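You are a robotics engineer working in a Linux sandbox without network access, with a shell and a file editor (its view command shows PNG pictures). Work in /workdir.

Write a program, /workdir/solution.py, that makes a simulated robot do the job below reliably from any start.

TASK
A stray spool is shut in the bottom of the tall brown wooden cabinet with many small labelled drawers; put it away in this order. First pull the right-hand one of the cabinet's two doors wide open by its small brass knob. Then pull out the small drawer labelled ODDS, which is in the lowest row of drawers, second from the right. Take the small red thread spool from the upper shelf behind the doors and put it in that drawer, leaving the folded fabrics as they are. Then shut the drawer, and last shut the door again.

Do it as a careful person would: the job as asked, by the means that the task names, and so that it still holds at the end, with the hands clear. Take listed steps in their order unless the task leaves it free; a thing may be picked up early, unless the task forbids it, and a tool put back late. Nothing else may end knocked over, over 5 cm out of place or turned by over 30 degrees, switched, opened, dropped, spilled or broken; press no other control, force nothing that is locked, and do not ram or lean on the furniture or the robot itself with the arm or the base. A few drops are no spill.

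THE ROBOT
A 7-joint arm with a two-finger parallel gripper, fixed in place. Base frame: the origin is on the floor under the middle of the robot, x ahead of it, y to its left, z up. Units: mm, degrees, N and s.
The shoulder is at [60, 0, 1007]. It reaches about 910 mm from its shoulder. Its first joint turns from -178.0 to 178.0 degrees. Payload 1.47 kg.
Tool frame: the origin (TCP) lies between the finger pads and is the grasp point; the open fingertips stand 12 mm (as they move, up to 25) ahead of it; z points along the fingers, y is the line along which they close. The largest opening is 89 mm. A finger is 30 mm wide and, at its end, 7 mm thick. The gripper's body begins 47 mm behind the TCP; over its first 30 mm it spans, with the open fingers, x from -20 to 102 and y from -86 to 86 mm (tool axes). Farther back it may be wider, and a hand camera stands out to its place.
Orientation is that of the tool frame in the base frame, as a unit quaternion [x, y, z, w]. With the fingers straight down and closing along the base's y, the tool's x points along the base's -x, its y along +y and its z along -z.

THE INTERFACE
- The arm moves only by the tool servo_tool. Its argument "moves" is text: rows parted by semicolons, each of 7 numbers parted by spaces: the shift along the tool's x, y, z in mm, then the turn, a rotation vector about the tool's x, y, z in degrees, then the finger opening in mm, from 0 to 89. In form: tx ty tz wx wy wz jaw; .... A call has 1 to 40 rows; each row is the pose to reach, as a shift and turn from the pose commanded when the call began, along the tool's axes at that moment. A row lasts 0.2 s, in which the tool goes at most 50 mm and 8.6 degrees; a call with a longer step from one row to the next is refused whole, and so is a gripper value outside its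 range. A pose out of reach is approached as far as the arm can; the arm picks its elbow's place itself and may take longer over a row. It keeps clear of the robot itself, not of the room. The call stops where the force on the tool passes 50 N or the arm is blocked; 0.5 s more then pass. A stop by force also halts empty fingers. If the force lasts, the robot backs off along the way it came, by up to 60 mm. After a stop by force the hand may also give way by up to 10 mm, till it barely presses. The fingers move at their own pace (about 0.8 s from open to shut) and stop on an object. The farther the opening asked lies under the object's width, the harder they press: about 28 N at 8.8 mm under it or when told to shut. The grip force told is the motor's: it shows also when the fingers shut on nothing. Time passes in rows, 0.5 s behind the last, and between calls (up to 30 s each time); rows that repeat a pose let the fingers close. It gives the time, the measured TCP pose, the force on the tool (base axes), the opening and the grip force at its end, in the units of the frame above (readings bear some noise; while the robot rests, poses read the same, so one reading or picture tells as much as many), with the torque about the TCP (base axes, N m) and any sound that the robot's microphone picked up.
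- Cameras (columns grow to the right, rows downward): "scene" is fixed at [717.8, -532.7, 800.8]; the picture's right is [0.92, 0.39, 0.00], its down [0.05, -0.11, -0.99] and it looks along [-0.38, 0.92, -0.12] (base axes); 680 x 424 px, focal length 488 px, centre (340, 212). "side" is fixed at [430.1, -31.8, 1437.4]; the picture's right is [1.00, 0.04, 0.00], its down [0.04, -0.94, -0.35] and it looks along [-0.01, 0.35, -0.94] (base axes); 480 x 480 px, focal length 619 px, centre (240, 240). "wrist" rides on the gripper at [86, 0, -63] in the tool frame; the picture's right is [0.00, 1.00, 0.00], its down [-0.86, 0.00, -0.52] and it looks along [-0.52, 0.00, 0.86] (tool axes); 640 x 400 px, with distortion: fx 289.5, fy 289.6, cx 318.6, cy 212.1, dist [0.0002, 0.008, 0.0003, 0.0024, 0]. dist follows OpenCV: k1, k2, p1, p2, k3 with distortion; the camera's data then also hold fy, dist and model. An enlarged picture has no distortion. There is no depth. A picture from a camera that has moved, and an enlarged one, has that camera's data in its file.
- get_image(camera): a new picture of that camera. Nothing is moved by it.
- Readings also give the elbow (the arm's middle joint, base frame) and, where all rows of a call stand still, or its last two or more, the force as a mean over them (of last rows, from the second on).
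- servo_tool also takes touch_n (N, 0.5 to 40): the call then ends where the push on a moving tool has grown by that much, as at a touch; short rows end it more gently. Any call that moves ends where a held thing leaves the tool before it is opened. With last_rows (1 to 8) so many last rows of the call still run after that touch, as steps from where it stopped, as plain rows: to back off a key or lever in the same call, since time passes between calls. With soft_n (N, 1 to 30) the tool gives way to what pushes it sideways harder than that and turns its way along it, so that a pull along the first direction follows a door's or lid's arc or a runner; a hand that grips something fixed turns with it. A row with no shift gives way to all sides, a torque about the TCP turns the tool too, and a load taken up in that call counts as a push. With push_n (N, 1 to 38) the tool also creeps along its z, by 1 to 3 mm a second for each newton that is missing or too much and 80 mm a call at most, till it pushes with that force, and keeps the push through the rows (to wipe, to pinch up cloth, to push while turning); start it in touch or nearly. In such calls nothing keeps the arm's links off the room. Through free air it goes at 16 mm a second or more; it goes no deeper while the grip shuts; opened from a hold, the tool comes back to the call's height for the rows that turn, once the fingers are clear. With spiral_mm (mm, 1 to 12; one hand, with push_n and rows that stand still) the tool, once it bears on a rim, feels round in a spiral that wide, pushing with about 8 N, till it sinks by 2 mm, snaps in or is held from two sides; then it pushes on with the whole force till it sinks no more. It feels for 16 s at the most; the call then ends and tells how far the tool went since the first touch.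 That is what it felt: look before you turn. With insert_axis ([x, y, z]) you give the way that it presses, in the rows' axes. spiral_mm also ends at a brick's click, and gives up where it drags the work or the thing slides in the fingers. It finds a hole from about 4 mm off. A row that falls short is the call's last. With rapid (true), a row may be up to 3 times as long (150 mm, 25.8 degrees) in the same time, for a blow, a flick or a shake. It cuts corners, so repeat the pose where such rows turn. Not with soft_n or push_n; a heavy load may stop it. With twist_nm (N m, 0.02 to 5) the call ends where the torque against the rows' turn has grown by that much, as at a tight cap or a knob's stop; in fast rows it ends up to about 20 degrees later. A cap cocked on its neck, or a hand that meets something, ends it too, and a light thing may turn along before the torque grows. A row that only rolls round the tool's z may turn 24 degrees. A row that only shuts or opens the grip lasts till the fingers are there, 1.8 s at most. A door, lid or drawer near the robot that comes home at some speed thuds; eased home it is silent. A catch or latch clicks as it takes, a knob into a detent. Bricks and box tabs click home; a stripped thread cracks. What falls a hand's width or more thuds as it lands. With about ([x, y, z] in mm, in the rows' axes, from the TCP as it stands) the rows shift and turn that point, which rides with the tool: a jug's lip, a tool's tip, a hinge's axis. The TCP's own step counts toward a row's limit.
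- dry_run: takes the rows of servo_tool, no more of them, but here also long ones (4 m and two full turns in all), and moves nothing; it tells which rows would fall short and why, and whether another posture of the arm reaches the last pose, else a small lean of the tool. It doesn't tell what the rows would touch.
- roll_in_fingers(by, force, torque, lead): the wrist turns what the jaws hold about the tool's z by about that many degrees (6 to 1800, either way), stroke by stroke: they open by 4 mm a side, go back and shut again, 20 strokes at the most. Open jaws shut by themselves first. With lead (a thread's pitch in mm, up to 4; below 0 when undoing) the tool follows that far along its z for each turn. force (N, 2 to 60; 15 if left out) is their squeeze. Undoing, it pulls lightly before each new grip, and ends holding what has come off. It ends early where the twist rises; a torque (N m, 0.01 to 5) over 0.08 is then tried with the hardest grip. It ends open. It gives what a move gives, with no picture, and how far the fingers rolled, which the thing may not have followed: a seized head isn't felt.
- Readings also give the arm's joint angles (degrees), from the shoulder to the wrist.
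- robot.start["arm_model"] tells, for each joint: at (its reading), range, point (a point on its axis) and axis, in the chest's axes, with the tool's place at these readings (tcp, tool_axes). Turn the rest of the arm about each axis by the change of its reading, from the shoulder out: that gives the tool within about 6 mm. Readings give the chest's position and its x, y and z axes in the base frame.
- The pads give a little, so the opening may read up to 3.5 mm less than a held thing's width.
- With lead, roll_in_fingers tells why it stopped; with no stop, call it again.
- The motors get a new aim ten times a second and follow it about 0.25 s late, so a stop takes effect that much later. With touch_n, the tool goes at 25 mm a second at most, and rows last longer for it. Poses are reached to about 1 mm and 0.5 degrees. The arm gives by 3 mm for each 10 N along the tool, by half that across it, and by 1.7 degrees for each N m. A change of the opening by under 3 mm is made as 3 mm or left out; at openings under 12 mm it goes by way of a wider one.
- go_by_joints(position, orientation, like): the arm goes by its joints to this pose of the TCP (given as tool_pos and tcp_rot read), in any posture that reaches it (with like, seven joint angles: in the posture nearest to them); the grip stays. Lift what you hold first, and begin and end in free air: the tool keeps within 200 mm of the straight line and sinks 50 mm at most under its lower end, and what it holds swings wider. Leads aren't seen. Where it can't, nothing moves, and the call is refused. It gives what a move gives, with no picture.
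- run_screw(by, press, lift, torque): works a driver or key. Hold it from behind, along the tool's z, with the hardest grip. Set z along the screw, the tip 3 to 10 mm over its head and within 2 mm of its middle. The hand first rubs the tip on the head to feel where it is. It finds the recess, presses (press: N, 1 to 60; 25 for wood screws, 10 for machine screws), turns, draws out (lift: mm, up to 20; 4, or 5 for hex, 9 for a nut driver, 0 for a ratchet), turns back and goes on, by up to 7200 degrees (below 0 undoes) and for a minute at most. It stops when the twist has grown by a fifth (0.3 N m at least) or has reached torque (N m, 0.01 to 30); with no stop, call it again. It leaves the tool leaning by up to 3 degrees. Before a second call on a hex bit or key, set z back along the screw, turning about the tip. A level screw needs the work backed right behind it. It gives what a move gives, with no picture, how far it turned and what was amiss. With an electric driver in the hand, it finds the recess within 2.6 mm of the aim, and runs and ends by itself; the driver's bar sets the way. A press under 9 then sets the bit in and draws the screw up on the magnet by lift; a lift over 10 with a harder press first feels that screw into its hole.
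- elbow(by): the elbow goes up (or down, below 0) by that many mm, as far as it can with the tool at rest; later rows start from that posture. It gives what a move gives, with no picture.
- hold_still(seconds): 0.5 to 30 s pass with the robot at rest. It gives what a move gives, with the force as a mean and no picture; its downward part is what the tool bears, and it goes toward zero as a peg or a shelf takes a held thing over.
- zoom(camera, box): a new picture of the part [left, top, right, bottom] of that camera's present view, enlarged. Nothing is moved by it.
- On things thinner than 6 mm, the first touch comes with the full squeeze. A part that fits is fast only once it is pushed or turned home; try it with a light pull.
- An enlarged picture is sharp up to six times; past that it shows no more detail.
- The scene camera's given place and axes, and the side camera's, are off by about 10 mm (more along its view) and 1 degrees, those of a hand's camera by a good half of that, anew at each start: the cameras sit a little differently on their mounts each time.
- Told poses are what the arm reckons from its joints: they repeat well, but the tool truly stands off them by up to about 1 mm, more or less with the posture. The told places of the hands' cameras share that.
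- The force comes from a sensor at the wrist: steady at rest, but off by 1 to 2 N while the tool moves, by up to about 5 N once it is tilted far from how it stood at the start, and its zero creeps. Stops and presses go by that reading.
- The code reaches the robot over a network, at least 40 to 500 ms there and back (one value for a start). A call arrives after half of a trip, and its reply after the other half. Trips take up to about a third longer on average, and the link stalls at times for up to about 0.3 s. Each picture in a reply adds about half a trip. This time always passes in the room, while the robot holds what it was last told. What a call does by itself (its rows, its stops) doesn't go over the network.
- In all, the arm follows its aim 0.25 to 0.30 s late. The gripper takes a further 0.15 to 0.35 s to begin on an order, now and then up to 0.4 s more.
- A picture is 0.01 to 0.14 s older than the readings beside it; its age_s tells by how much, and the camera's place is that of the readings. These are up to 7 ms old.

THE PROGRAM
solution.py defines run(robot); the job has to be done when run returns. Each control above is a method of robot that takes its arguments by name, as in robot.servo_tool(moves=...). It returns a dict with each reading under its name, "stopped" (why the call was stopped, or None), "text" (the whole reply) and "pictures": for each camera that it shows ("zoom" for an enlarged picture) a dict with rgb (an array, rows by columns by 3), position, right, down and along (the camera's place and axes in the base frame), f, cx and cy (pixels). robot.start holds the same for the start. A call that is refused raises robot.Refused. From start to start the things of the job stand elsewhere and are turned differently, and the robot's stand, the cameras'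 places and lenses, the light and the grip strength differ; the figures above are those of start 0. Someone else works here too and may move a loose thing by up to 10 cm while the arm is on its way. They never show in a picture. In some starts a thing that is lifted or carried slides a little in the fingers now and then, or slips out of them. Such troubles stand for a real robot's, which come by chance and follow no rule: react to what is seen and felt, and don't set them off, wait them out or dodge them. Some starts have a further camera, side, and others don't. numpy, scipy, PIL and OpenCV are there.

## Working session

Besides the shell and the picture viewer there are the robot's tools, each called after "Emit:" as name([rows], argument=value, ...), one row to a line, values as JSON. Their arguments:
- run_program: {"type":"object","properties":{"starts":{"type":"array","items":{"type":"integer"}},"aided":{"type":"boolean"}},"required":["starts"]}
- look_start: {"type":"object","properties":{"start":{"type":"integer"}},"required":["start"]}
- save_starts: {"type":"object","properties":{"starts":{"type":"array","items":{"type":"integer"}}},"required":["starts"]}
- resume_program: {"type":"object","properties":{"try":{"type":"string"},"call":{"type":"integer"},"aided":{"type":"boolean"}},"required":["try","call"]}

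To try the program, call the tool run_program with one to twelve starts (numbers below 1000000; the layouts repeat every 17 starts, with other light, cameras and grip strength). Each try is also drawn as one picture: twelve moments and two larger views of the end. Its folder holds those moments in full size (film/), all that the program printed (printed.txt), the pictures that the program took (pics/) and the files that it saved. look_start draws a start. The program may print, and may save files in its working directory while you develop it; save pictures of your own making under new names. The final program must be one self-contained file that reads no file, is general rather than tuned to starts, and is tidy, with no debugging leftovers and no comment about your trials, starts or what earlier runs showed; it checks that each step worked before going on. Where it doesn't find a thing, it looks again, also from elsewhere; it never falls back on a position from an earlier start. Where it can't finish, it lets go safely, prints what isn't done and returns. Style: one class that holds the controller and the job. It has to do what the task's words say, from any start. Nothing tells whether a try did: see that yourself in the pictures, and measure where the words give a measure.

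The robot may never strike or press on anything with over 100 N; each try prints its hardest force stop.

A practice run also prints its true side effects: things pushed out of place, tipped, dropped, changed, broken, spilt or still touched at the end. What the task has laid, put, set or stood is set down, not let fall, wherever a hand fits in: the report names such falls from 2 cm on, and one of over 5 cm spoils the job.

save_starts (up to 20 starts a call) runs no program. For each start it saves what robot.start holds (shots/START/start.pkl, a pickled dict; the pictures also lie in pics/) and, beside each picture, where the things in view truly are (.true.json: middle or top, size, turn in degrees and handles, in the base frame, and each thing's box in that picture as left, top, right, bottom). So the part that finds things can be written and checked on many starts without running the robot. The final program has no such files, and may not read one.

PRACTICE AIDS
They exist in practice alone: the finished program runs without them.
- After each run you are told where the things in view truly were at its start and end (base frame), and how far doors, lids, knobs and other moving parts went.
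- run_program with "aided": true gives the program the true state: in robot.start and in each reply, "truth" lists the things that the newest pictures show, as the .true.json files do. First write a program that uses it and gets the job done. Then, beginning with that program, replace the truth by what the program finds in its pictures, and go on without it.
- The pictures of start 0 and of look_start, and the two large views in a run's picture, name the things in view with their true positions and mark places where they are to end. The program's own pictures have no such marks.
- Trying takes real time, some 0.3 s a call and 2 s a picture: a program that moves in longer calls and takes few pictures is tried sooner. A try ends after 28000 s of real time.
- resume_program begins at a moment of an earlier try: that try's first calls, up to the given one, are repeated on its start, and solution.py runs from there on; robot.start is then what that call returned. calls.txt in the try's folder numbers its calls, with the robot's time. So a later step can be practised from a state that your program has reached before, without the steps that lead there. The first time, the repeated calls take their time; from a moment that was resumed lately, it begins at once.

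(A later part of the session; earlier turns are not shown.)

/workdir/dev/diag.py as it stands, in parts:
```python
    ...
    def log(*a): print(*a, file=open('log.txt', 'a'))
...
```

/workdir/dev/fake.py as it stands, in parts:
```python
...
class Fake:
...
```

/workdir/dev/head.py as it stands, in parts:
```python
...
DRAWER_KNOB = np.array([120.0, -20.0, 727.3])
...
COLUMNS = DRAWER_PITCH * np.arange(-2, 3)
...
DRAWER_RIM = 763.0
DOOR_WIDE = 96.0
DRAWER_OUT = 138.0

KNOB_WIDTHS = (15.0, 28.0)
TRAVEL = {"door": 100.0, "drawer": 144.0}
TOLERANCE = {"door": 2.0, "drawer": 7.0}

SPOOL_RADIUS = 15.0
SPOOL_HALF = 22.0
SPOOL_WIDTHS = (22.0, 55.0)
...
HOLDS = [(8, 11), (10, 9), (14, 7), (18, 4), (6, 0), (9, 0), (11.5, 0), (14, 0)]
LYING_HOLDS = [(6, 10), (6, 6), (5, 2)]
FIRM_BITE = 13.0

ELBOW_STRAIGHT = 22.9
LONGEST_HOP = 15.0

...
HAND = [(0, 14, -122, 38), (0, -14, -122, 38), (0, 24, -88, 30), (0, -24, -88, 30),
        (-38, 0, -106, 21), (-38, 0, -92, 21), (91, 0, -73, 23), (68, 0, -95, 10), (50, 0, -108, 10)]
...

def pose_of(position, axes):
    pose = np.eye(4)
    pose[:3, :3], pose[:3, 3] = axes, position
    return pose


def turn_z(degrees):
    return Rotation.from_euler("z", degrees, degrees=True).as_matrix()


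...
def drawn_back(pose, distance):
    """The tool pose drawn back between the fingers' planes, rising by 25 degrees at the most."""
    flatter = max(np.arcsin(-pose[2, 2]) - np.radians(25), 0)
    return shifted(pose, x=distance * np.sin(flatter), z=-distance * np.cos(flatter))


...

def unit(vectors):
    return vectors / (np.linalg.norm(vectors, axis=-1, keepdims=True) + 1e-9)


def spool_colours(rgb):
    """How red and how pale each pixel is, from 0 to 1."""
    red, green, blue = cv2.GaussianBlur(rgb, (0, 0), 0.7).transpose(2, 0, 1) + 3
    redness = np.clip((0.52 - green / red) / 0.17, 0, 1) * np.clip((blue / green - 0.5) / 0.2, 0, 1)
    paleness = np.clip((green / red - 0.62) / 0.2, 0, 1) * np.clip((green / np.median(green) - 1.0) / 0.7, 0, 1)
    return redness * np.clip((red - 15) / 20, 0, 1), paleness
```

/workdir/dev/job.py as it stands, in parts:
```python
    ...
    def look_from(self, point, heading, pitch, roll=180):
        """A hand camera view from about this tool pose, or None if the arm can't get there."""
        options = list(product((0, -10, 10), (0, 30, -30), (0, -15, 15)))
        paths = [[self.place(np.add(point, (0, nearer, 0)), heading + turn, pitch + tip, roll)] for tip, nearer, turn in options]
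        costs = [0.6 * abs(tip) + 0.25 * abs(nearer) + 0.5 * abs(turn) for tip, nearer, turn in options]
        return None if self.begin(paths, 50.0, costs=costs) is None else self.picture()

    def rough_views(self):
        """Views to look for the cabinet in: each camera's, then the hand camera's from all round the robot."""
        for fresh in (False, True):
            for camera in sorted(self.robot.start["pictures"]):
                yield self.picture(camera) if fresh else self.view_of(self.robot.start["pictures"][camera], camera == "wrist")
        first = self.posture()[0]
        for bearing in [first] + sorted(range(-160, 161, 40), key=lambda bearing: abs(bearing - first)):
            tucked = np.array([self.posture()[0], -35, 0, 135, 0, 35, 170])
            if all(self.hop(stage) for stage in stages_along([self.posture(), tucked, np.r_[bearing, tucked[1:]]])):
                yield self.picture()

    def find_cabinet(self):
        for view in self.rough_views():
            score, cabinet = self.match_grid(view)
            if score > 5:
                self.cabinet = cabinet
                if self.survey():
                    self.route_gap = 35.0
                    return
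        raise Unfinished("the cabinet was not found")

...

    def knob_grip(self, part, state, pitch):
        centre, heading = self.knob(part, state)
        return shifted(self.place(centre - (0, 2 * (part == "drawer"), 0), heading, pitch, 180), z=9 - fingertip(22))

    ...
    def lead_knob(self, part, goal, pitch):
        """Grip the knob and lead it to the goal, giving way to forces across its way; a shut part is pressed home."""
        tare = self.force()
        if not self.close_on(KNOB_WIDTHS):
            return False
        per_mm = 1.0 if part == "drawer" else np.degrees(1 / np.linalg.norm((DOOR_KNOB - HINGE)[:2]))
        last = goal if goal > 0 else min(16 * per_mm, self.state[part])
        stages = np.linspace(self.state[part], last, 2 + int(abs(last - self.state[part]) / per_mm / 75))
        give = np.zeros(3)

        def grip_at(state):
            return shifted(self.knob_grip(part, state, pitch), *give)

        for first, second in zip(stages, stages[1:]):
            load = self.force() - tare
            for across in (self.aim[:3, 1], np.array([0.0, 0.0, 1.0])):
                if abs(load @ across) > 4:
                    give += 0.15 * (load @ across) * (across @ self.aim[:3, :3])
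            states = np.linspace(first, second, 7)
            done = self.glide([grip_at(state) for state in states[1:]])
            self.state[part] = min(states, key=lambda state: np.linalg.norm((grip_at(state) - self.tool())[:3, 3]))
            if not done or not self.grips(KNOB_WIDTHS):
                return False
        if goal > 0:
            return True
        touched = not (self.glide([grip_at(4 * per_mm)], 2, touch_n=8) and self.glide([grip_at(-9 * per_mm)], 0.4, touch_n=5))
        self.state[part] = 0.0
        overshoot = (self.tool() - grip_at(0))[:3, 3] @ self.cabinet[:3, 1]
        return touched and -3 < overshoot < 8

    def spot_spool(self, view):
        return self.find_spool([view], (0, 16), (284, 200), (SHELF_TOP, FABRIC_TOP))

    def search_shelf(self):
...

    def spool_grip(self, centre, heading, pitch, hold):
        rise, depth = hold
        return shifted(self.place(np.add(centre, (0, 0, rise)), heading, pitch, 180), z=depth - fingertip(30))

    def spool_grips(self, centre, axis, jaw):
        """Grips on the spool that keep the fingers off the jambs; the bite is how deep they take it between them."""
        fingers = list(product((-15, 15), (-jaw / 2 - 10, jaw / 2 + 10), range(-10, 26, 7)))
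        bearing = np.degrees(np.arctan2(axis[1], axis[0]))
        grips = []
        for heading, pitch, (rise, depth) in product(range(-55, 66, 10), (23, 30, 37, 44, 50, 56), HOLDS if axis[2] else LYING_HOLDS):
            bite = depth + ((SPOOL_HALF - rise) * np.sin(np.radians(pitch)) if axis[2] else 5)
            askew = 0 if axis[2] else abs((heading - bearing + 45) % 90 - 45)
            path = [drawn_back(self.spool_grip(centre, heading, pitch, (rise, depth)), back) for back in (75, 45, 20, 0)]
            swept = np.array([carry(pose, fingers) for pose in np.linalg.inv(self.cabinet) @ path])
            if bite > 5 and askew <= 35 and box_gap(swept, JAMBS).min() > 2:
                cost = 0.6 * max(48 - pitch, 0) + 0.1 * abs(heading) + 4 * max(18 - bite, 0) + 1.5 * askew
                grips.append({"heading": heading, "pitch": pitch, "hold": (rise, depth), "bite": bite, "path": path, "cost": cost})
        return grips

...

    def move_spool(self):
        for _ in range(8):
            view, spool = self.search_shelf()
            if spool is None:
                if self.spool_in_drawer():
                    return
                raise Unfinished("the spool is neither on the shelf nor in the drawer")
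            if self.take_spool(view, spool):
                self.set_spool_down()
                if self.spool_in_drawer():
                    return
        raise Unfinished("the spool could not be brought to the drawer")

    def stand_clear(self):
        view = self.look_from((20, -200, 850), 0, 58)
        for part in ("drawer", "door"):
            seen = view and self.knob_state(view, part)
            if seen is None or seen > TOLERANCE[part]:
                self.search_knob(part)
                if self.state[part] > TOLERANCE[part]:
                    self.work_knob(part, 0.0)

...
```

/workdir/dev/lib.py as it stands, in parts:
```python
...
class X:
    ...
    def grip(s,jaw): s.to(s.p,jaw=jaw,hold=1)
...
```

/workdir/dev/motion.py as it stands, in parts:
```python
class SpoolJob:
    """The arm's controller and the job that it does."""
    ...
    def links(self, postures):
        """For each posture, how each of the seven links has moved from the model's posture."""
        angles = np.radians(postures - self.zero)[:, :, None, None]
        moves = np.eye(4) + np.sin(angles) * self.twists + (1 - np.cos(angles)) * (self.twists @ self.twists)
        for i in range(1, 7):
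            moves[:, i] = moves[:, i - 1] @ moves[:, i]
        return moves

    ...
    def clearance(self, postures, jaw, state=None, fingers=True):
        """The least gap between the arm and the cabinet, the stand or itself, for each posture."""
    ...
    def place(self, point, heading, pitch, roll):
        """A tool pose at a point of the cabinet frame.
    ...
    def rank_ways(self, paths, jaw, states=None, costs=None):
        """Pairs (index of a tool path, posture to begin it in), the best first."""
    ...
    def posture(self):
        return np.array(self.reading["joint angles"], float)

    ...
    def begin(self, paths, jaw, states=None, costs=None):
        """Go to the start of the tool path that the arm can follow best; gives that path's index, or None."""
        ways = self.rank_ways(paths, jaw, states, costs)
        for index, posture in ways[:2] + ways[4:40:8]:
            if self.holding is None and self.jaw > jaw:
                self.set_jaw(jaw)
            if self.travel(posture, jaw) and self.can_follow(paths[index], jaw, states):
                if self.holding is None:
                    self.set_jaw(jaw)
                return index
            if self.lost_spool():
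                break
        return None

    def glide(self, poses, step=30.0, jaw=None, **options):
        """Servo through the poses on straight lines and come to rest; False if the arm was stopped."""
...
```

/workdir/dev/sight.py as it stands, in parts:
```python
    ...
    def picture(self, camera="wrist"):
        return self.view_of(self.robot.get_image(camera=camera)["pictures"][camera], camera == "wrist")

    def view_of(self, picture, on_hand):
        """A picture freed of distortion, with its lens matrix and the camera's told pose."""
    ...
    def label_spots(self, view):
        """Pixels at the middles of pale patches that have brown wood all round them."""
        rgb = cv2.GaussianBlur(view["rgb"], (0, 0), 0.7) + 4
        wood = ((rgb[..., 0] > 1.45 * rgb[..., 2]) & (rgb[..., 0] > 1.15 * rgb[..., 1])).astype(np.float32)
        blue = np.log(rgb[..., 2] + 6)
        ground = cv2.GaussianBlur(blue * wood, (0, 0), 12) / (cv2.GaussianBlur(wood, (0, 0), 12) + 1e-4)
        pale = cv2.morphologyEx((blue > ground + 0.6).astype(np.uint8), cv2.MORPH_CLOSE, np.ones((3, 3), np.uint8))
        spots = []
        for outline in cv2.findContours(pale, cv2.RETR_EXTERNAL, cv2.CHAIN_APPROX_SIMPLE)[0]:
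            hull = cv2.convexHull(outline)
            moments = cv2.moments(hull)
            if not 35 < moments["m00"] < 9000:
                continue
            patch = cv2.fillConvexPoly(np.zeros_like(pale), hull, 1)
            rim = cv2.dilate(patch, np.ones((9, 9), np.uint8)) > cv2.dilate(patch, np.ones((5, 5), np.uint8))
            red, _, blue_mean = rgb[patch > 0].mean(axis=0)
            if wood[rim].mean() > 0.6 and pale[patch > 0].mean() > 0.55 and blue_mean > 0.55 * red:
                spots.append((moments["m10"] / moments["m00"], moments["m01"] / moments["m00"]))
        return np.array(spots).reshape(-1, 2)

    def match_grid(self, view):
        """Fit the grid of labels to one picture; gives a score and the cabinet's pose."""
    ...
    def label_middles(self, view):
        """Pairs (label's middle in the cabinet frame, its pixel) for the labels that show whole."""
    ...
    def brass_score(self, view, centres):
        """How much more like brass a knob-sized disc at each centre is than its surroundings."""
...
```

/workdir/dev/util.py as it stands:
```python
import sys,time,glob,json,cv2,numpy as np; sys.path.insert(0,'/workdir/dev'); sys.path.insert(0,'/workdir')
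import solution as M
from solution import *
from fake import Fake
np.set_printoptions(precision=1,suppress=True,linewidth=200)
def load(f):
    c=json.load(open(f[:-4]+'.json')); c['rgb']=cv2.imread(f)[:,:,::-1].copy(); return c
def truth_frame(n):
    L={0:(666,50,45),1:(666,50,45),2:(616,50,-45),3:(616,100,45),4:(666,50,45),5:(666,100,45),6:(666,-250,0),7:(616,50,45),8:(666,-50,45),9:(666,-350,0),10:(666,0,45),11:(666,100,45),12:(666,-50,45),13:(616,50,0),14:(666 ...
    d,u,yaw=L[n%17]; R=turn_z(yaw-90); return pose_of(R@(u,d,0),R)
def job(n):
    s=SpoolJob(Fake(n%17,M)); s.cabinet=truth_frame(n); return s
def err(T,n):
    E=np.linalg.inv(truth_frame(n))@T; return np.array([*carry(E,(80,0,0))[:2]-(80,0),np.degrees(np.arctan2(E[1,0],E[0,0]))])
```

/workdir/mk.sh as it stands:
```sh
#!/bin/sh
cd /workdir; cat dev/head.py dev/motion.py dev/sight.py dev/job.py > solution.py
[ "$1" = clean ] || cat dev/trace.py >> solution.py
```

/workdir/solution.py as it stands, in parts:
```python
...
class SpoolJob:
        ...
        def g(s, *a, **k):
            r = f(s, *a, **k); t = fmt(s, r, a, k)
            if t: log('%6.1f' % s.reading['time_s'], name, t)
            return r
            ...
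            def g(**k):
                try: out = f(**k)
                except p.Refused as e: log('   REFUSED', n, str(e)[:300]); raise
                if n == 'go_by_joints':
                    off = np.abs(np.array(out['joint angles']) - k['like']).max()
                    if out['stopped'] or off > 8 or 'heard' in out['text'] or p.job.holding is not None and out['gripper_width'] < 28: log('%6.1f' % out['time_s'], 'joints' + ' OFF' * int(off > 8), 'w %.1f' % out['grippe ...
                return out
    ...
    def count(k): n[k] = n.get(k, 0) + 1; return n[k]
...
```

```bash
cd /workdir && for s in 2 13 9; do echo == $s; grep -v " joints OFF" runs/024_start$s/log.txt | cut -c1-170 | sed -n '/DIAG/,$p' | sed -n '/find_spool/,/spool_in_drawer/p' | head -32; done
```

```text
== 2
 159.3 find_spool [ 98.4  72.6 395. ] [1.  0.1 0. ] score 0.87
 168.6 glide pos [106.  -11.2 441.8] h5 p30 F [ 0.5 -0.5 -0.5] w 66.5 q [-50, 95, -23, 80, 160, 62, 27] gap 27  
 168.6 begin 76 pos [106.  -11.2 441.8] h5 p30 F [ 0.5 -0.5 -0.5] w 66.5 q [-50, 95, -23, 80, 160, 62, 27] gap 27   fk 0.2
 168.6 find_spool [ 98.   66.6 395. ] [1.  0.2 0. ] score 0.69
 168.6 find_spool [ 98.4  72.2 395. ] [1.  0.1 0. ] score 0.77
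 171.6 glide pos [102.7  28.7 423.7] h5 p30 F [ 0.4 -0.4 -0.2] w 66.5 q [-56, 101, -18, 64, 155, 52, 25] gap 6  
 174.8 glide pos [ 99.8  56.  411. ] h5 p30 F [ 0.4 -0.6 -0.3] w 66.5 q [-58, 108, -15, 48, 151, 43, 27] gap -1  
 177.6 glide pos [ 99.7  55.9 411.1] h5 p30 F [ 0.7 -0.4 -0.2] w 45.5 q [-58, 108, -15, 48, 151, 43, 27] gap -1  
 180.4 glide pos [101.9  31.  414.7] h5 p30 F [ 0.3 -0.4 -0.5] w 45.5 q [-59, 102, -14, 60, 152, 49, 23] gap 4  
 182.6 glide pos [102.   31.7 411.1] h5 p30 F [0.2 0.1 1. ] w 45.5 q [-59, 104, -14, 58, 152, 48, 23] gap 5 stopped in row 6: the force on the tool changed by as much a 
 185.2 glide pos [101.9  31.2 411.1] h5 p30 F [ 0.6 -0.4 -0.5] w 66.5 q [-59, 104, -14, 58, 152, 48, 23] gap 5  
 187.3 glide pos [105.5 -11.5 441.7] h5 p30 F [ 0.5 -0.5 -0.3] w 66.5 q [-60, 92, -13, 79, 152, 58, 18] gap 21  
 187.3 take_spool -> False
 189.6 glide pos [105.4 -11.4 441.6] h5 p30 F [ 0.6 -0.4 -0.3] w 50.4 q [-60, 92, -13, 79, 152, 58, 18] gap 21  
 195.7 begin 0 pos [ 135.5 -125.   565. ] h0 p45 F [ 0.6 -0.4 -0.4] w 50.4 q [-58, 59, -18, 118, 143, 49, 21] gap 27   fk 0.6
 195.7 find_spool [100.4  45.6 395. ] [1.  0.2 0. ] score 0.85
 204.8 glide pos [107.6 -36.8 436.4] h5 p23 F [ 0.5 -0.5 -0.3] w 66.5 q [-66, 94, -10, 82, 151, 68, 12] gap 37  
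 204.8 begin 57 pos [107.6 -36.8 436.4] h5 p23 F [ 0.5 -0.5 -0.3] w 66.5 q [-66, 94, -10, 82, 151, 68, 12] gap 37   fk 0.5
 204.8 find_spool [101.4  45.2 395. ] [1.  0.1 0. ] score 0.72
 204.8 find_spool [100.4  45.6 395. ] [1.  0.2 0. ] score 0.78
 207.9 glide pos [103.6   3.9 417.7] h5 p23 F [ 0.4 -0.2 -0.4] w 66.5 q [-64, 102, -10, 67, 151, 61, 15] gap 25  
 211.1 glide pos [101.4  31.3 405.5] h5 p23 F [ 0.4 -0.4 -0.4] w 66.5 q [-64, 108, -10, 54, 151, 54, 18] gap 23  
 214.0 glide pos [101.5  31.5 405.8] h5 p23 F [ 0.5 -0.4 -0.3] w 45.3 q [-64, 108, -10, 54, 151, 54, 18] gap 22  
 215.7 glide pos [102.3  26.4 415.1] h5 p23 F [ 0.4 -0.4 -0.3] w 45.3 q [-64, 105, -9, 59, 151, 56, 17] gap 21  
 218.1 glide pos [107.7 -36.9 436.6] h5 p23 F [ 0.6 -0.5 -0.3] w 45.3 q [-66, 94, -11, 82, 150, 69, 12] gap 37  
 218.1 take_spool -> True
 218.1 carry_up -> None
 233.9 begin 1 pos [120.5 -77.1 857.2] h-0 p62 F [ 0.4 -0.1 -0.3] w 43.9 q [5, 67, -91, 127, 99, 71, 97] gap 41   fk 0.5
 236.0 glide pos [120.  -76.5 786.3] h0 p62 F [ 0.1 -0.3 -0.3] w 31.5 q [2, 70, -81, 127, 109, 67, 92] gap 35 stopped in row 6: the held thing left the tool; the commande
 238.2 glide pos [119.3 -76.8 856.9] h-0 p62 F [-0.  -0.1 -0.2] w 0.0 q [5, 66, -90, 127, 98, 70, 97] gap 41  
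 239.6 joints w 0.0 [119.9 -77.4 857. ] from [5.0, 66.0, -90.0, 127.0, 98.0, 70.0, 97.0] like [5.0, 66.0, -90.0, 127.0, 99.0, 70.0, 97.0] got [5.0, 63.0, -89.0, 127.0, 97
 239.6 travel FAILED
== 13
 177.4 find_spool [115.6  41.4 395. ] [-0.8  0.6  0. ] score 0.87
 196.0 glide pos [ 95.9 -33.3 444. ] h-15 p50 F [-0.   0.2  0.1] w 65.5 q [-38, 99, 25, 92, 5, -47, 141] gap 33  
 196.0 begin 84 pos [ 95.9 -33.3 444. ] h-15 p50 F [-0.   0.2  0.1] w 65.5 q [-38, 99, 25, 92, 5, -47, 141] gap 33   fk 0.7
 196.0 find_spool [114.6  40.6 395. ] [-0.9  0.5  0. ] score 0.85
 196.0 find_spool [115.6  41.8 395. ] [-0.8  0.6  0. ] score 0.85
 198.4 glide pos [105.7   6.  425.6] h-15 p50 F [-0.2 -0.2  0.1] w 65.5 q [-34, 104, 26, 78, 7, -40, 140] gap 18  
 201.7 glide pos [112.5  32.5 412.3] h-15 p50 F [ 0.1  0.2 -0.2] w 65.5 q [-30, 108, 26, 66, 9, -33, 140] gap 16  
 204.1 glide pos [112.6  32.5 412.6] h-15 p50 F [-0.2  0.3 -0.2] w 50.8 q [-30, 108, 26, 66, 9, -33, 139] gap 16  
 205.8 glide pos [111.4  27.4 422.3] h-15 p50 F [-0.1  0.1 -0.3] w 50.8 q [-32, 106, 26, 71, 9, -35, 139] gap 14  
 207.8 glide pos [ 95.8 -33.1 444.3] h-15 p50 F [-0.2  0.1 -0.1] w 50.8 q [-38, 99, 25, 92, 5, -48, 141] gap 33  
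 207.8 take_spool -> True
 207.8 carry_up -> None
 227.1 begin 4 pos [122.1 -76.7 857.3] h0 p67 F [-0.5  0.1  0. ] w 49.5 q [-38, 7, 18, 137, 22, 16, 140] gap 32   fk 0.2
 230.0 glide pos [118.4 -75.2 787.5] h-0 p67 F [-0.2  0.3  0. ] w 49.5 q [-38, 18, 20, 138, 26, 3, 135] gap 32  
 237.1 glide pos [117.9 -74.3 746.6] h-0 p67 F [-0.1  0.1  1. ] w 49.5 q [-39, 26, 22, 136, 27, -3, 132] gap 1 stopped in row 31: the force on the tool changed by as much
 239.3 glide pos [117.9 -74.3 746.7] h-0 p67 F [-0.4 -0.  -0.1] w 58.0 q [-39, 26, 22, 136, 27, -3, 132] gap -3  
 242.4 glide pos [120.3 -76.2 857.4] h0 p67 F [-0.2  0.2  0. ] w 58.0 q [-34, 7, 14, 137, 23, 16, 140] gap 32  
 242.4 set_spool_down -> None
 243.9 glide pos [120.3 -76.1 857.3] h0 p67 F [-0.3  0.2  0. ] w 50.0 q [-34, 7, 14, 137, 23, 16, 139] gap 32  
 257.7 begin 0 pos [  89.9 -110.4  879.8] h-30 p75 F [-0.5  0.2  0.1] w 50.0 q [69, 70, -100, 133, 78, 71, 144] gap 55   fk 0.5
 257.7 spool_in_drawer -> True
== 9
 146.2 find_spool [167.   53.4 395. ] [ 1.  -0.1 -0. ] score 0.90
 152.8 glide pos [174.1 -29.  436. ] h5 p23 F [ 0.5  0.1 -0.5] w 66.5 q [23, 94, -1, 78, -161, 59, -2] gap 27  
 152.8 begin 72 pos [174.1 -29.  436. ] h5 p23 F [ 0.5  0.1 -0.5] w 66.5 q [23, 94, -1, 78, -161, 59, -2] gap 27   fk 0.4
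 152.8 find_spool [163.8  57.2 395. ] [1.  0.2 0. ] score 0.68
 152.8 find_spool [166.   53.8 395. ] [ 1.  -0.1 -0. ] score 0.73
 154.8 glide pos [171.1  13.  418.5] h5 p23 F [ 0.3 -0.  -0.4] w 66.5 q [21, 103, -1, 59, -161, 50, -5] gap 26  
 157.8 glide pos [168.8  39.9 406.9] h5 p23 F [ 0.5 -0.  -0.2] w 66.5 q [20, 114, -3, 38, -158, 40, -8] gap 24  
 160.2 glide pos [168.8  39.8 406.9] h5 p23 F [ 0.4 -0.  -0.3] w 47.2 q [20, 114, -3, 38, -158, 40, -8] gap 23  
 161.7 glide pos [168.4  34.3 415.6] h5 p23 F [ 0.3  0.1 -0.5] w 47.2 q [22, 109, -4, 48, -158, 44, -6] gap 30  
 163.5 glide pos [174.5 -28.9 436.1] h5 p23 F [ 0.3 -0.  -0.5] w 47.2 q [27, 95, -5, 77, -158, 58, 2] gap 36  
 163.5 take_spool -> True
 163.5 carry_up -> None
 174.7 begin 1 pos [119.5 -77.2 856.4] h0 p62 F [ 0.3  0.2 -0.5] w 44.8 q [69, 52, -68, 93, -123, -44, -13] gap 42   fk 0.8
 176.6 glide pos [121.1 -76.5 787.2] h-1 p62 F [ 0.3 -0.   0.1] w 44.8 q [66, 54, -60, 97, -118, -35, -18] gap 33  
 183.4 glide pos [120.8 -76.2 746.2] h-1 p62 F [-0.  -0.1  0.8] w 44.8 q [63, 56, -55, 98, -114, -30, -22] gap 2 stopped in row 31: the force on the tool changed by as mu
 185.5 glide pos [120.8 -76.2 746.2] h-1 p62 F [ 0.1 -0.1  0.1] w 54.2 q [63, 56, -55, 98, -114, -30, -22] gap -1  
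 188.3 glide pos [120.3 -77.4 856.9] h-1 p62 F [ 0.2 -0.2  0. ] w 54.2 q [69, 52, -68, 93, -124, -44, -13] gap 42  
 188.3 set_spool_down -> None
 190.0 glide pos [120.3 -77.3 856.7] h-1 p62 F [ 0.1 -0.1 -0.1] w 50.4 q [69, 52, -68, 93, -124, -44, -13] gap 42  
 194.3 begin 9 pos [  90.7 -110.   879.8] h-30 p65 F [ 0.3 -0.   0.3] w 50.4 q [72, 68, -82, 74, -127, -67, 33] gap 62   fk 0.9
 194.3 spool_in_drawer -> True
```

```bash
cd /workdir && python - <<'EOF'
import glob,re,numpy as np
for f in sorted(glob.glob('runs/*/log.txt')):
    t=open(f).read()
    t=t.split('DIAG tipped')[0].split('DIAG lay')[0]
    P=[np.array(m.split(),float) for m in re.findall(r'find_spool \[([^\]]*)\]',t)]
    if len(P)>1:
        for a,b in zip(P,P[1:]):
            if np.linalg.norm(a-b)>15: print(f.split('/')[1],a,b,'%.0f'%np.linalg.norm(a-b))
EOF
cat dev/t_map.py
```

```text
012_start11 [129.4  43.  402. ] [ 77.6  53.4 402. ] 53
012_start5 [148.6  60.  402. ] [145.6  38.6 402. ] 22
016_start14 [142.6  61.4 402. ] [140.4  38.6 402. ] 23
016_start15 [147.   54.8 402. ] [ 91.  78. 402.] 61
016_start8 [130.4  74.8 402. ] [140.   51.4 402. ] 25
018_start10 [115.2  60.4 402. ] [ 47.   71.4 402. ] 69
018_start10 [ 46.6  70.8 402. ] [ 57.  49. 402.] 24
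019_start104 [111.4  49.4 402. ] [ 19.6  61.2 402. ] 93
019_start104 [ 19.8  59.  402. ] [ 31.   42.4 402. ] 20
019_start107 [148.8  60.8 402. ] [148.   39.6 402. ] 21
021_start7 [129.4  43.  402. ] [172.   61.6 402. ] 46
exec(open('/workdir/dev/util.py').read())
from multiprocessing import Pool
import os
US=eval(os.environ.get('US','[10,25,40,70]')); DS=eval(os.environ.get('DS','[35,50,65,80]'))
def one(a):
    n,u,d,axis=a
    s=job(n); s.state={'door':96.,'drawer':138.}
    up=bool(axis[2]); centre=np.array([u,d,402. if up else 395.])
    for jaw in (50.,39.) if up else (66.,):
        W=s.spool_grips(centre,np.array(axis),jaw)
        w=W and s.rank_ways([g['path'] for g in W],jaw,costs=[g['cost'] for g in W])
        if w: return '%2.0f'%W[w[0][0]]['bite']+('n' if jaw==39 else ' ')
    return ' . '
if __name__=='__main__':
    axis=eval(sys.argv[1]); out={}
    with Pool(int(sys.argv[2])) as P:
        for n in map(int,sys.argv[3:]):
            r=P.map(one,[(n,u,d,axis) for d in DS for u in US]); out[n]=[''.join(r[i*len(US):(i+1)*len(US)]) for i in range(len(DS))]
    print('   ',' | '.join(('L%d'%n).ljust(3*len(US)) for n in out))
    for i,d in enumerate(DS): print('%3d'%d,' | '.join(out[n][i] for n in out))
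```

```bash
cd /workdir; nproc
```

```text
2
```

```bash
cd /workdir && ./mk.sh clean && time US='[10,20,35,55,80,120,170,210,245]' DS='[36,50,62,72,82]' OMP_NUM_THREADS=1 timeout 560 python dev/t_map.py '(0,0,1)' 2 0 2 3 5 6 | cat
```

```text
    L0                          | L2                          | L3                          | L5                          | L6                         
 36  .  . 18 18 18 18 18 18 12  |  .  . 18 22 22 22 22 18  6  |  .  . 18 22 22 21 22 22 16  |  .  . 18 22 18 18 12  8  .  |  .  . 18 22 22 18 18 18 16 
 50  . 11n18 18 18 18 18  8  .  |  . 16 18 19 18 22 18 18  5  |  . 16 18 19 18 17 18 17  7  |  . 11n 8 18 18 18  8  .  .  |  6n 5 22 18 18 18 19 18 14 
 62  .  5  8 15 18 18 10  .  .  |  6  8 18 18 18 22 18 12  .  |  6 11 18 18 16 17 18 12  5n |  .  .  6  6 18 10  .  .  .  |  .  6 10  8 18 18 19 18  6n
 72  .  .  6  6 11  6  .  .  .  |  .  8n15 18 18 22 12  7  .  |  5 12 10 22 22 18 22  6  .  |  .  .  .  6n 6  .  .  .  .  |  .  .  6  6 12 22 19 14  . 
 82  .  .  .  5n 5  .  .  .  .  |  .  .  5 18 14 15  6  .  .  |  .  .  8 22 22 17  7 10  .  |  .  .  .  .  .  .  .  .  .  |  .  .  .  6n 6 12 19 14  . 
real	2m37.434s
user	5m1.340s
sys	0m4.130s
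```

```bash
cd /workdir; awk 'length>120{print FILENAME":"FNR": "length": "$0}' dev/head.py dev/motion.py dev/sight.py dev/job.py; python -m pyflakes solution.py 2>&1 | head
```

```text
dev/motion.py:68: 122:         hand = HAND + [(0, side * (half + out), tip - back, 11) for side in (-1, 1) for out, back in ((39, 72), (23, 59))]
dev/motion.py:78: 121:         centres = np.concatenate([rest[link == i + 1] @ links[:, i, :3, :3].transpose(0, 2, 1) + links[:, None, i, :3, 3]
dev/motion.py:135: 122:         seeds = self.random.uniform((-50, 10, -70, 50, -170, -60, -170), (50, 90, 70, 150, 170, 90, 170), (len(index), 7))
dev/motion.py:215: 121:                 if gaps.min() < min(gaps[0], gaps[-1], 18) - 5 or np.abs(stage - self.posture()).max() > 2 * LONGEST_HOP:
dev/sight.py:8: 123:         lens = np.array([[picture["f"], 0, picture["cx"]], [0, picture.get("fy", picture["f"]), picture["cy"]], [0, 0, 1]])
dev/sight.py:11: 130:             maps = cv2.initUndistortRectifyMap(lens, np.array(picture["dist"], float), None, lens, rgb.shape[1::-1], cv2.CV_32FC1)
dev/sight.py:118: 126:             pale = cv2.morphologyEx((patch > (wood + paper) / 2).astype(np.uint8), cv2.MORPH_CLOSE, np.ones((7, 7), np.uint8))
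dev/sight.py:119: 127:             for outline in cv2.findContours(pale, cv2.RETR_EXTERNAL, cv2.CHAIN_APPROX_SIMPLE)[0] if paper > wood + 0.5 else ():
dev/sight.py:133: 121:         """Refine the cabinet's pose and the hand camera's mounting together; gives the labels used and their scatter."""
dev/job.py:6: 129:         paths = [[self.place(np.add(point, (0, nearer, 0)), heading + turn, pitch + tip, roll)] for tip, nearer, turn in options]
dev/job.py:14: 126:                 yield self.picture(camera) if fresh else self.view_of(self.robot.start["pictures"][camera], camera == "wrist")
dev/job.py:44: 122:         scores = self.brass_score(front, (pairs[:, None] + near).reshape(-1, 3)).reshape(5, 2, -1).min(axis=1).max(axis=1)
dev/job.py:69: 127:             view = self.look_from((*(centre + turn_z(heading) @ (0, -60, 0))[:2], 790 if part == "door" else 860), heading, 72)
dev/job.py:127: 126:         touched = not (self.glide([grip_at(4 * per_mm)], 2, touch_n=8) and self.glide([grip_at(-9 * per_mm)], 0.4, touch_n=5))
dev/job.py:154: 134:         for heading, pitch, (rise, depth) in product(range(-55, 66, 10), (23, 30, 37, 44, 50, 56), HOLDS if axis[2] else LYING_HOLDS):
dev/job.py:157: 121:             path = [drawn_back(self.spool_grip(centre, heading, pitch, (rise, depth)), back) for back in (75, 45, 20, 0)]
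dev/job.py:161: 131:                 grips.append({"heading": heading, "pitch": pitch, "hold": (rise, depth), "bite": bite, "path": path, "cost": cost})
dev/job.py:171: 129:             choice = self.begin([grip["path"] for grip in grips], jaw, costs=[grip["cost"] for grip in grips]) if grips else None
dev/job.py:223: 122:         downs = [self.spool_grip((DRAWER_KNOB[0], d, hover), heading, pitch, held["hold"]) for heading, pitch, d in spots]
python3.13: No module named pyflakes
```

```bash
cd /workdir && cp solution.py dev/before_tidy.py && python - <<'EOF'
def edit(p, pairs):
    s = open(p).read()
    for a, b in pairs:
        assert s.count(a) == 1, (p, a)
        s = s.replace(a, b)
    open(p, 'w').write(s)

edit('dev/head.py', [
("def pose_of(position, axes):\n", 'def pose_of(position, axes):\n'),
("def unit(vectors):\n", "def unit(vectors):\n"),
("def spool_colours(rgb):", '''def outlines(mask, bridge):
    """The outer outlines of a mask's patches, with gaps of up to bridge pixels closed; also gives the closed mask."""
    mask = cv2.morphologyEx(mask.astype(np.uint8), cv2.MORPH_CLOSE, np.ones((bridge, bridge), np.uint8))
    return cv2.findContours(mask, cv2.RETR_EXTERNAL, cv2.CHAIN_APPROX_SIMPLE)[0], mask


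def spool_colours(rgb):'''),
('''KNOB_WIDTHS = (15.0, 28.0)
TRAVEL''', '''# The finger openings that mean a hold on a knob; each part's whole way and the slack allowed on it.
KNOB_WIDTHS = (15.0, 28.0)
TRAVEL'''),
('''ELBOW_STRAIGHT = 22.9
''', '''# The fourth joint's reading with the arm stretched out, and the most that a joint turns in one joint move.
ELBOW_STRAIGHT = 22.9
'''),
('''DOOR_WIDE = 96.0
DRAWER_OUT = 138.0
''', '''
# How far the door and the drawer are opened, a little short of their stops.
DOOR_WIDE = 96.0
DRAWER_OUT = 138.0
'''),
('''FIRM_BITE = 13.0
''', '''# With less of the spool between the fingers than this, it is first drawn nearer and taken anew.
FIRM_BITE = 13.0
'''),
('''SPOOL_RADIUS = 15.0
''', '''# The spool's size, the finger openings that mean a hold on it, and the least score of a sighting.
SPOOL_RADIUS = 15.0
'''),
])

edit('dev/motion.py', [
('''        hand = HAND + [(0, side * (half + out), tip - back, 11) for side in (-1, 1) for out, back in ((39, 72), (23, 59))]
        hand += [(0, side * (half + 8), tip - 46, 13) for side in (-1, 1)]
''', '''        hand = HAND + [(0, side * (half + out), tip - back, radius) for side in (-1, 1)
                       for out, back, radius in ((39, 72, 11), (23, 59, 11), (8, 46, 13))]
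'''),
('''        centres = np.concatenate([rest[link == i + 1] @ links[:, i, :3, :3].transpose(0, 2, 1) + links[:, None, i, :3, 3]
                                  for i in range(7)], axis=1)
''', '''        centres = np.hstack([rest[link == i + 1] @ links[:, i, :3, :3].transpose(0, 2, 1) + links[:, None, i, :3, 3]
                             for i in range(7)])
'''),
('''        seeds = self.random.uniform((-50, 10, -70, 50, -170, -60, -170), (50, 90, 70, 150, 170, 90, 170), (len(index), 7))
''', '''        low, high = (-50, 10, -70, 50, -170, -60, -170), (50, 90, 70, 150, 170, 90, 170)
        seeds = self.random.uniform(low, high, (len(index), 7))
'''),
('''                if gaps.min() < min(gaps[0], gaps[-1], 18) - 5 or np.abs(stage - self.posture()).max() > 2 * LONGEST_HOP:
''', '''                strayed = np.abs(stage - self.posture()).max() > 2 * LONGEST_HOP
                if strayed or gaps.min() < min(gaps[0], gaps[-1], 18) - 5:
'''),
('''        ways = self.rank_ways(paths, jaw, states, costs)
''', '''        ways = self.rank_ways(paths, jaw, states, costs) if paths else []
'''),
])

edit('dev/sight.py', [
('''        lens = np.array([[picture["f"], 0, picture["cx"]], [0, picture.get("fy", picture["f"]), picture["cy"]], [0, 0, 1]])
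''', '''        fx, fy = picture["f"], picture.get("fy", picture["f"])
        lens = np.array([[fx, 0, picture["cx"]], [0, fy, picture["cy"]], [0, 0, 1]])
'''),
('''            maps = cv2.initUndistortRectifyMap(lens, np.array(picture["dist"], float), None, lens, rgb.shape[1::-1], cv2.CV_32FC1)
''', '''            distortion = np.array(picture["dist"], float)
            maps = cv2.initUndistortRectifyMap(lens, distortion, None, lens, rgb.shape[1::-1], cv2.CV_32FC1)
'''),
('''        pale = cv2.morphologyEx((blue > ground + 0.6).astype(np.uint8), cv2.MORPH_CLOSE, np.ones((3, 3), np.uint8))
        spots = []
        for outline in cv2.findContours(pale, cv2.RETR_EXTERNAL, cv2.CHAIN_APPROX_SIMPLE)[0]:
''', '''        found, pale = outlines(blue > ground + 0.6, 3)
        spots = []
        for outline in found:
'''),
('''            pale = cv2.morphologyEx((patch > (wood + paper) / 2).astype(np.uint8), cv2.MORPH_CLOSE, np.ones((7, 7), np.uint8))
            for outline in cv2.findContours(pale, cv2.RETR_EXTERNAL, cv2.CHAIN_APPROX_SIMPLE)[0] if paper > wood + 0.5 else ():
''', '''            if paper <= wood + 0.5:
                continue
            for outline in outlines(patch > (wood + paper) / 2, 7)[0]:
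'''),
('''"""Refine the cabinet's pose and the hand camera's mounting together; gives the labels used and their scatter."""''',
 '''"""Refine the cabinet's pose and the hand camera's mounting; gives the count of labels and their scatter."""'''),
])

edit('dev/job.py', [
('''        paths = [[self.place(np.add(point, (0, nearer, 0)), heading + turn, pitch + tip, roll)] for tip, nearer, turn in options]
''', '''        paths = [[self.place(np.add(point, (0, nearer, 0)), heading + turn, pitch + tip, roll)]
                 for tip, nearer, turn in options]
'''),
('''        for fresh in (False, True):
            for camera in sorted(self.robot.start["pictures"]):
                yield self.picture(camera) if fresh else self.view_of(self.robot.start["pictures"][camera], camera == "wrist")
''', '''        pictures = self.robot.start["pictures"]
        for camera in sorted(pictures):
            yield self.view_of(pictures[camera], camera == "wrist")
        for camera in sorted(pictures):
            yield self.picture(camera)
'''),
('''        scores = self.brass_score(front, (pairs[:, None] + near).reshape(-1, 3)).reshape(5, 2, -1).min(axis=1).max(axis=1)
''', '''        scores = self.brass_score(front, (pairs[:, None] + near).reshape(-1, 3))
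        scores = scores.reshape(len(COLUMNS), 2, -1).min(axis=1).max(axis=1)
'''),
('''            view = self.look_from((*(centre + turn_z(heading) @ (0, -60, 0))[:2], 790 if part == "door" else 860), heading, 72)
''', '''            u, d, _ = centre + turn_z(heading) @ (0, -60, 0)
            view = self.look_from((u, d, 790 if part == "door" else 860), heading, 72)
'''),
('''        touched = not (self.glide([grip_at(4 * per_mm)], 2, touch_n=8) and self.glide([grip_at(-9 * per_mm)], 0.4, touch_n=5))
''', '''        free = self.glide([grip_at(4 * per_mm)], 2, touch_n=8) and self.glide([grip_at(-9 * per_mm)], 0.4, touch_n=5)
'''),
("        return touched and -3 < overshoot < 8", "        return not free and -3 < overshoot < 8"),
('''        for heading, pitch, (rise, depth) in product(range(-55, 66, 10), (23, 30, 37, 44, 50, 56), HOLDS if axis[2] else LYING_HOLDS):
            bite = depth + ((SPOOL_HALF - rise) * np.sin(np.radians(pitch)) if axis[2] else 5)
            askew = 0 if axis[2] else abs((heading - bearing + 45) % 90 - 45)
            path = [drawn_back(self.spool_grip(centre, heading, pitch, (rise, depth)), back) for back in (75, 45, 20, 0)]
''', '''        for heading, pitch, hold in product(range(-55, 66, 10), (23, 30, 37, 44, 50, 56), holds):
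            rise, depth = hold
            bite = depth + ((SPOOL_HALF - rise) * np.sin(np.radians(pitch)) if upright else 5)
            askew = 0 if upright else abs((heading - bearing + 45) % 90 - 45)
            path = [drawn_back(self.spool_grip(centre, heading, pitch, hold), back) for back in (75, 45, 20, 0)]
'''),
('''        bearing = np.degrees(np.arctan2(axis[1], axis[0]))
        grips = []
''', '''        upright, bearing = bool(axis[2]), np.degrees(np.arctan2(axis[1], axis[0]))
        holds = HOLDS if upright else LYING_HOLDS
        grips = []
'''),
('''                grips.append({"heading": heading, "pitch": pitch, "hold": (rise, depth), "bite": bite, "path": path, "cost": cost})
''', '''                grips.append(dict(heading=heading, pitch=pitch, hold=hold, bite=bite, path=path, cost=cost))
'''),
('''            choice = self.begin([grip["path"] for grip in grips], jaw, costs=[grip["cost"] for grip in grips]) if grips else None
''', '''            choice = self.begin([grip["path"] for grip in grips], jaw, costs=[grip["cost"] for grip in grips])
'''),
('''        downs = [self.spool_grip((DRAWER_KNOB[0], d, hover), heading, pitch, held["hold"]) for heading, pitch, d in spots]
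''', '''        downs = [self.spool_grip((DRAWER_KNOB[0], d, hover), heading, pitch, held["hold"])
                 for heading, pitch, d in spots]
'''),
('''    def find_cabinet(self):
''', '''    def find_cabinet(self):
        """Find the cabinet by its grid of labels, then measure its place from near by."""
'''),
('''    def move_spool(self):
''', '''    def move_spool(self):
        """Bring the spool from the shelf to the drawer, going back for it till it is seen lying there."""
'''),
('''    def stand_clear(self):
''', '''    def stand_clear(self):
        """Draw back from the cabinet and see from there that the drawer and the door are still shut."""
'''),
('''    def spot_spool(self, view):
''', '''    def spot_spool(self, view):
        """The spool on the shelf or the fabrics behind the open door, or None."""
'''),
('''    def knob_grip(self, part, state, pitch):
''', '''    def knob_grip(self, part, state, pitch):
        """The tool pose that has the knob between the fingertips."""
'''),
('''    def spool_grip(self, centre, heading, pitch, hold):
''', '''    def spool_grip(self, centre, heading, pitch, hold):
        """The tool pose for this hold on a spool with its middle at the centre."""
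'''),
])
EOF
./mk.sh clean; awk 'length>120{print FILENAME":"FNR": "length}' solution.py; wc -l solution.py; sed -n 1,82p solution.py
cat > dev/t_same.py <<'EOF'
import sys,pickle,numpy as np; sys.path[:0]=['/workdir','/workdir/dev']
import solution as A, before_tidy as B
from fake import Fake
for n in (0,5,9,13):
    out=[]
    for M in (A,B):
        s=M.SpoolJob(Fake(n,M)); r=[]
        for c,p in sorted(s.robot.start['pictures'].items()):
            v=s.view_of(p,c=='wrist'); sc,cab=s.match_grid(v); r.append(sc)
            if sc>5: s.cabinet=cab; r+= [len(s.label_middles(v))]
        q=np.random.default_rng(1).uniform(-90,90,(50,7)); r.append(s.clearance(q,50.).sum())
        G=s.spool_grips(np.array([120,50,402.]),np.array([0,0,1.]),50.); r+=[len(G),sum(g['cost'] for g in G)]
        G=s.spool_grips(np.array([120,50,395.]),np.array([1,0,0.]),66.); r+=[len(G),sum(g['cost'] for g in G)]
        out.append(np.round(r,4).tolist())
    print(n,out[0]==out[1],out[0])
EOF
OMP_NUM_THREADS=1 python dev/t_same.py
```

```text
1009 solution.py
"""Put the red spool from the cabinet's cupboard into the drawer ODDS.

Cabinet frame: u runs to the right along the front, d into the cabinet, z up;
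the origin is on the floor under the middle of the front. Poses are 4 x 4
matrices in the base frame. Units are mm, degrees and N.
"""
from contextlib import suppress
from itertools import product

import cv2
import numpy as np
from scipy.ndimage import map_coordinates
from scipy.optimize import least_squares
from scipy.spatial.transform import Rotation

# The cabinet's build, in its own frame.
HINGE = np.array([299.0, 0.0, 0.0])
DOOR_KNOB = np.array([40.0, -24.0, 550.0])
DRAWER_KNOB = np.array([120.0, -20.0, 727.3])
DRAWER_PITCH = 120.0
COLUMNS = DRAWER_PITCH * np.arange(-2, 3)
ROWS = 761.0 + 85.1 * np.arange(6)
LABELS = np.array([(u, 0.0, z) for z in ROWS for u in COLUMNS])
LABEL_HALF = np.array([40.5, 8.5])
SHELF_TOP = 380.0
SHELF_EDGE = 18.0
FABRIC_TOP = 413.0
DRAWER_FLOOR = 709.0
DRAWER_RIM = 763.0

# How far the door and the drawer are opened, a little short of their stops.
DOOR_WIDE = 96.0
DRAWER_OUT = 138.0

# The finger openings that mean a hold on a knob; each part's whole way and the slack allowed on it.
KNOB_WIDTHS = (15.0, 28.0)
TRAVEL = {"door": 100.0, "drawer": 144.0}
TOLERANCE = {"door": 2.0, "drawer": 7.0}

# The spool's size, the finger openings that mean a hold on it, and the least score of a sighting.
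SPOOL_RADIUS = 15.0
SPOOL_HALF = 22.0
SPOOL_WIDTHS = (22.0, 55.0)
SPOOL_LIKENESS = 0.6

# Holds on the spool: the height aimed at over its middle, and how far past that the fingertips go.
HOLDS = [(8, 11), (10, 9), (14, 7), (18, 4), (6, 0), (9, 0), (11.5, 0), (14, 0)]
LYING_HOLDS = [(6, 10), (6, 6), (5, 2)]
# With less of the spool between the fingers than this, it is first drawn nearer and taken anew.
FIRM_BITE = 13.0

# The fourth joint's reading with the arm stretched out, and the most that a joint turns in one joint move.
ELBOW_STRAIGHT = 22.9
LONGEST_HOP = 15.0

# Obstacles as boxes (low corner, high corner).
JAMBS = [((-320, 0, 0), (0, 18, 692)), ((299, 0, 0), (320, 400, 692))]
CARCASS = JAMBS + [((-320, 0, 692), (320, 400, 1800)), ((-320, SHELF_EDGE, 0), (299, 400, SHELF_TOP)),
                   ((-320, 74, 0), (230, 400, FABRIC_TOP)), ((-52, -36, 538), (-28, 0, 562)),
                   ((108, -24, 801), (132, 0, 1800))]
CARCASS += [((u - 12, -24, 716), (u + 12, 0, 1800)) for u in (-240, -120, 0, 240)]
DOOR = [((0, 0, 65), (299, 18, 692)), ((28, -36, 538), (52, 0, 562))]
DRAWER = [((61, 0, 699), (179, 11, 779)), ((61, 0, 699), (179, 160, DRAWER_FLOOR)),
          ((61, 0, 699), (72, 160, 764)), ((168, 0, 699), (179, 160, 764)),
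          ((108, -24, 716), (132, 0, 739))]
STAND = [((-210, -130, 675), (165, 260, 742)), ((-85, -85, 0), (85, 85, 680)),
         ((12, -48, 740), (108, 48, 1000)), ((-170, 175, 740), (-90, 255, 1700))]

# The arm as balls (link, x, y, z from the shoulder with all joints at zero, radius).
ARM = [(1, 0, 0, 0, 62), (2, 0, 0, 110, 55), (2, 0, 0, 190, 52),
       (3, 52, 0, 293, 56), (3, 52, 35, 293, 52), (3, 20, 20, 235, 52),
       (4, 52, -60, 293, 54), (4, 10, -60, 350, 54), (4, -20, -45, 378, 52),
       (4, -25, 0, 393, 50), (4, -25, 0, 453, 46),
       (5, -25, -10, 513, 44), (5, -25, -45, 570, 44), (5, -25, -60, 635, 46),
       (6, -25, 14, 635, 48), (6, -63, 0, 635, 48), (6, -101, 0, 632, 48),
       (6, -101, 0, 683, 43), (6, -101, 0, 723, 43)]
# The gripper's body and camera as balls (x, y, z in the tool frame, radius).
HAND = [(0, 14, -122, 38), (0, -14, -122, 38), (0, 24, -88, 30), (0, -24, -88, 30),
        (-38, 0, -106, 21), (-38, 0, -92, 21), (91, 0, -73, 23), (68, 0, -95, 10), (50, 0, -108, 10)]
HAND += [(x, y, -59, 14) for x in (-11, 11) for y in (-37, -12, 12, 37)]


0 True [19.5202, 21.0, 6.8718, 6.0, 1.8046, 3871.1884, 572.0, 21111.576, 198.0, 14180.4]
5 True [15.9618, 20.0, 5.2905, 0.0, 0.0, 3940.7214, 572.0, 21111.576, 198.0, 14180.4]
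9 True [11.5056, 12.0, 8.5771, 8.0, 0.0, 4281.2696, 572.0, 21111.576, 198.0, 14180.4]
13 True [17.9258, 19.0, 12.4909, 11.0, 0.0, 3744.3843, 572.0, 21111.576, 198.0, 14180.4]
```

```bash
cd /workdir && ./mk.sh clean && grep -nE "open\(|log|DIAG|truth|trace" solution.py | head; md5sum solution.py
```

```text
164:    mask = cv2.morphologyEx(mask.astype(np.uint8), cv2.MORPH_CLOSE, np.ones((bridge, bridge), np.uint8))
489:        blue = np.log(rgb[..., 2] + 6)
560:        blue = np.log(view["rgb"][..., 2] + 10)
4ce01b50d8ab77da58e8a5739ea154ed  solution.py
```

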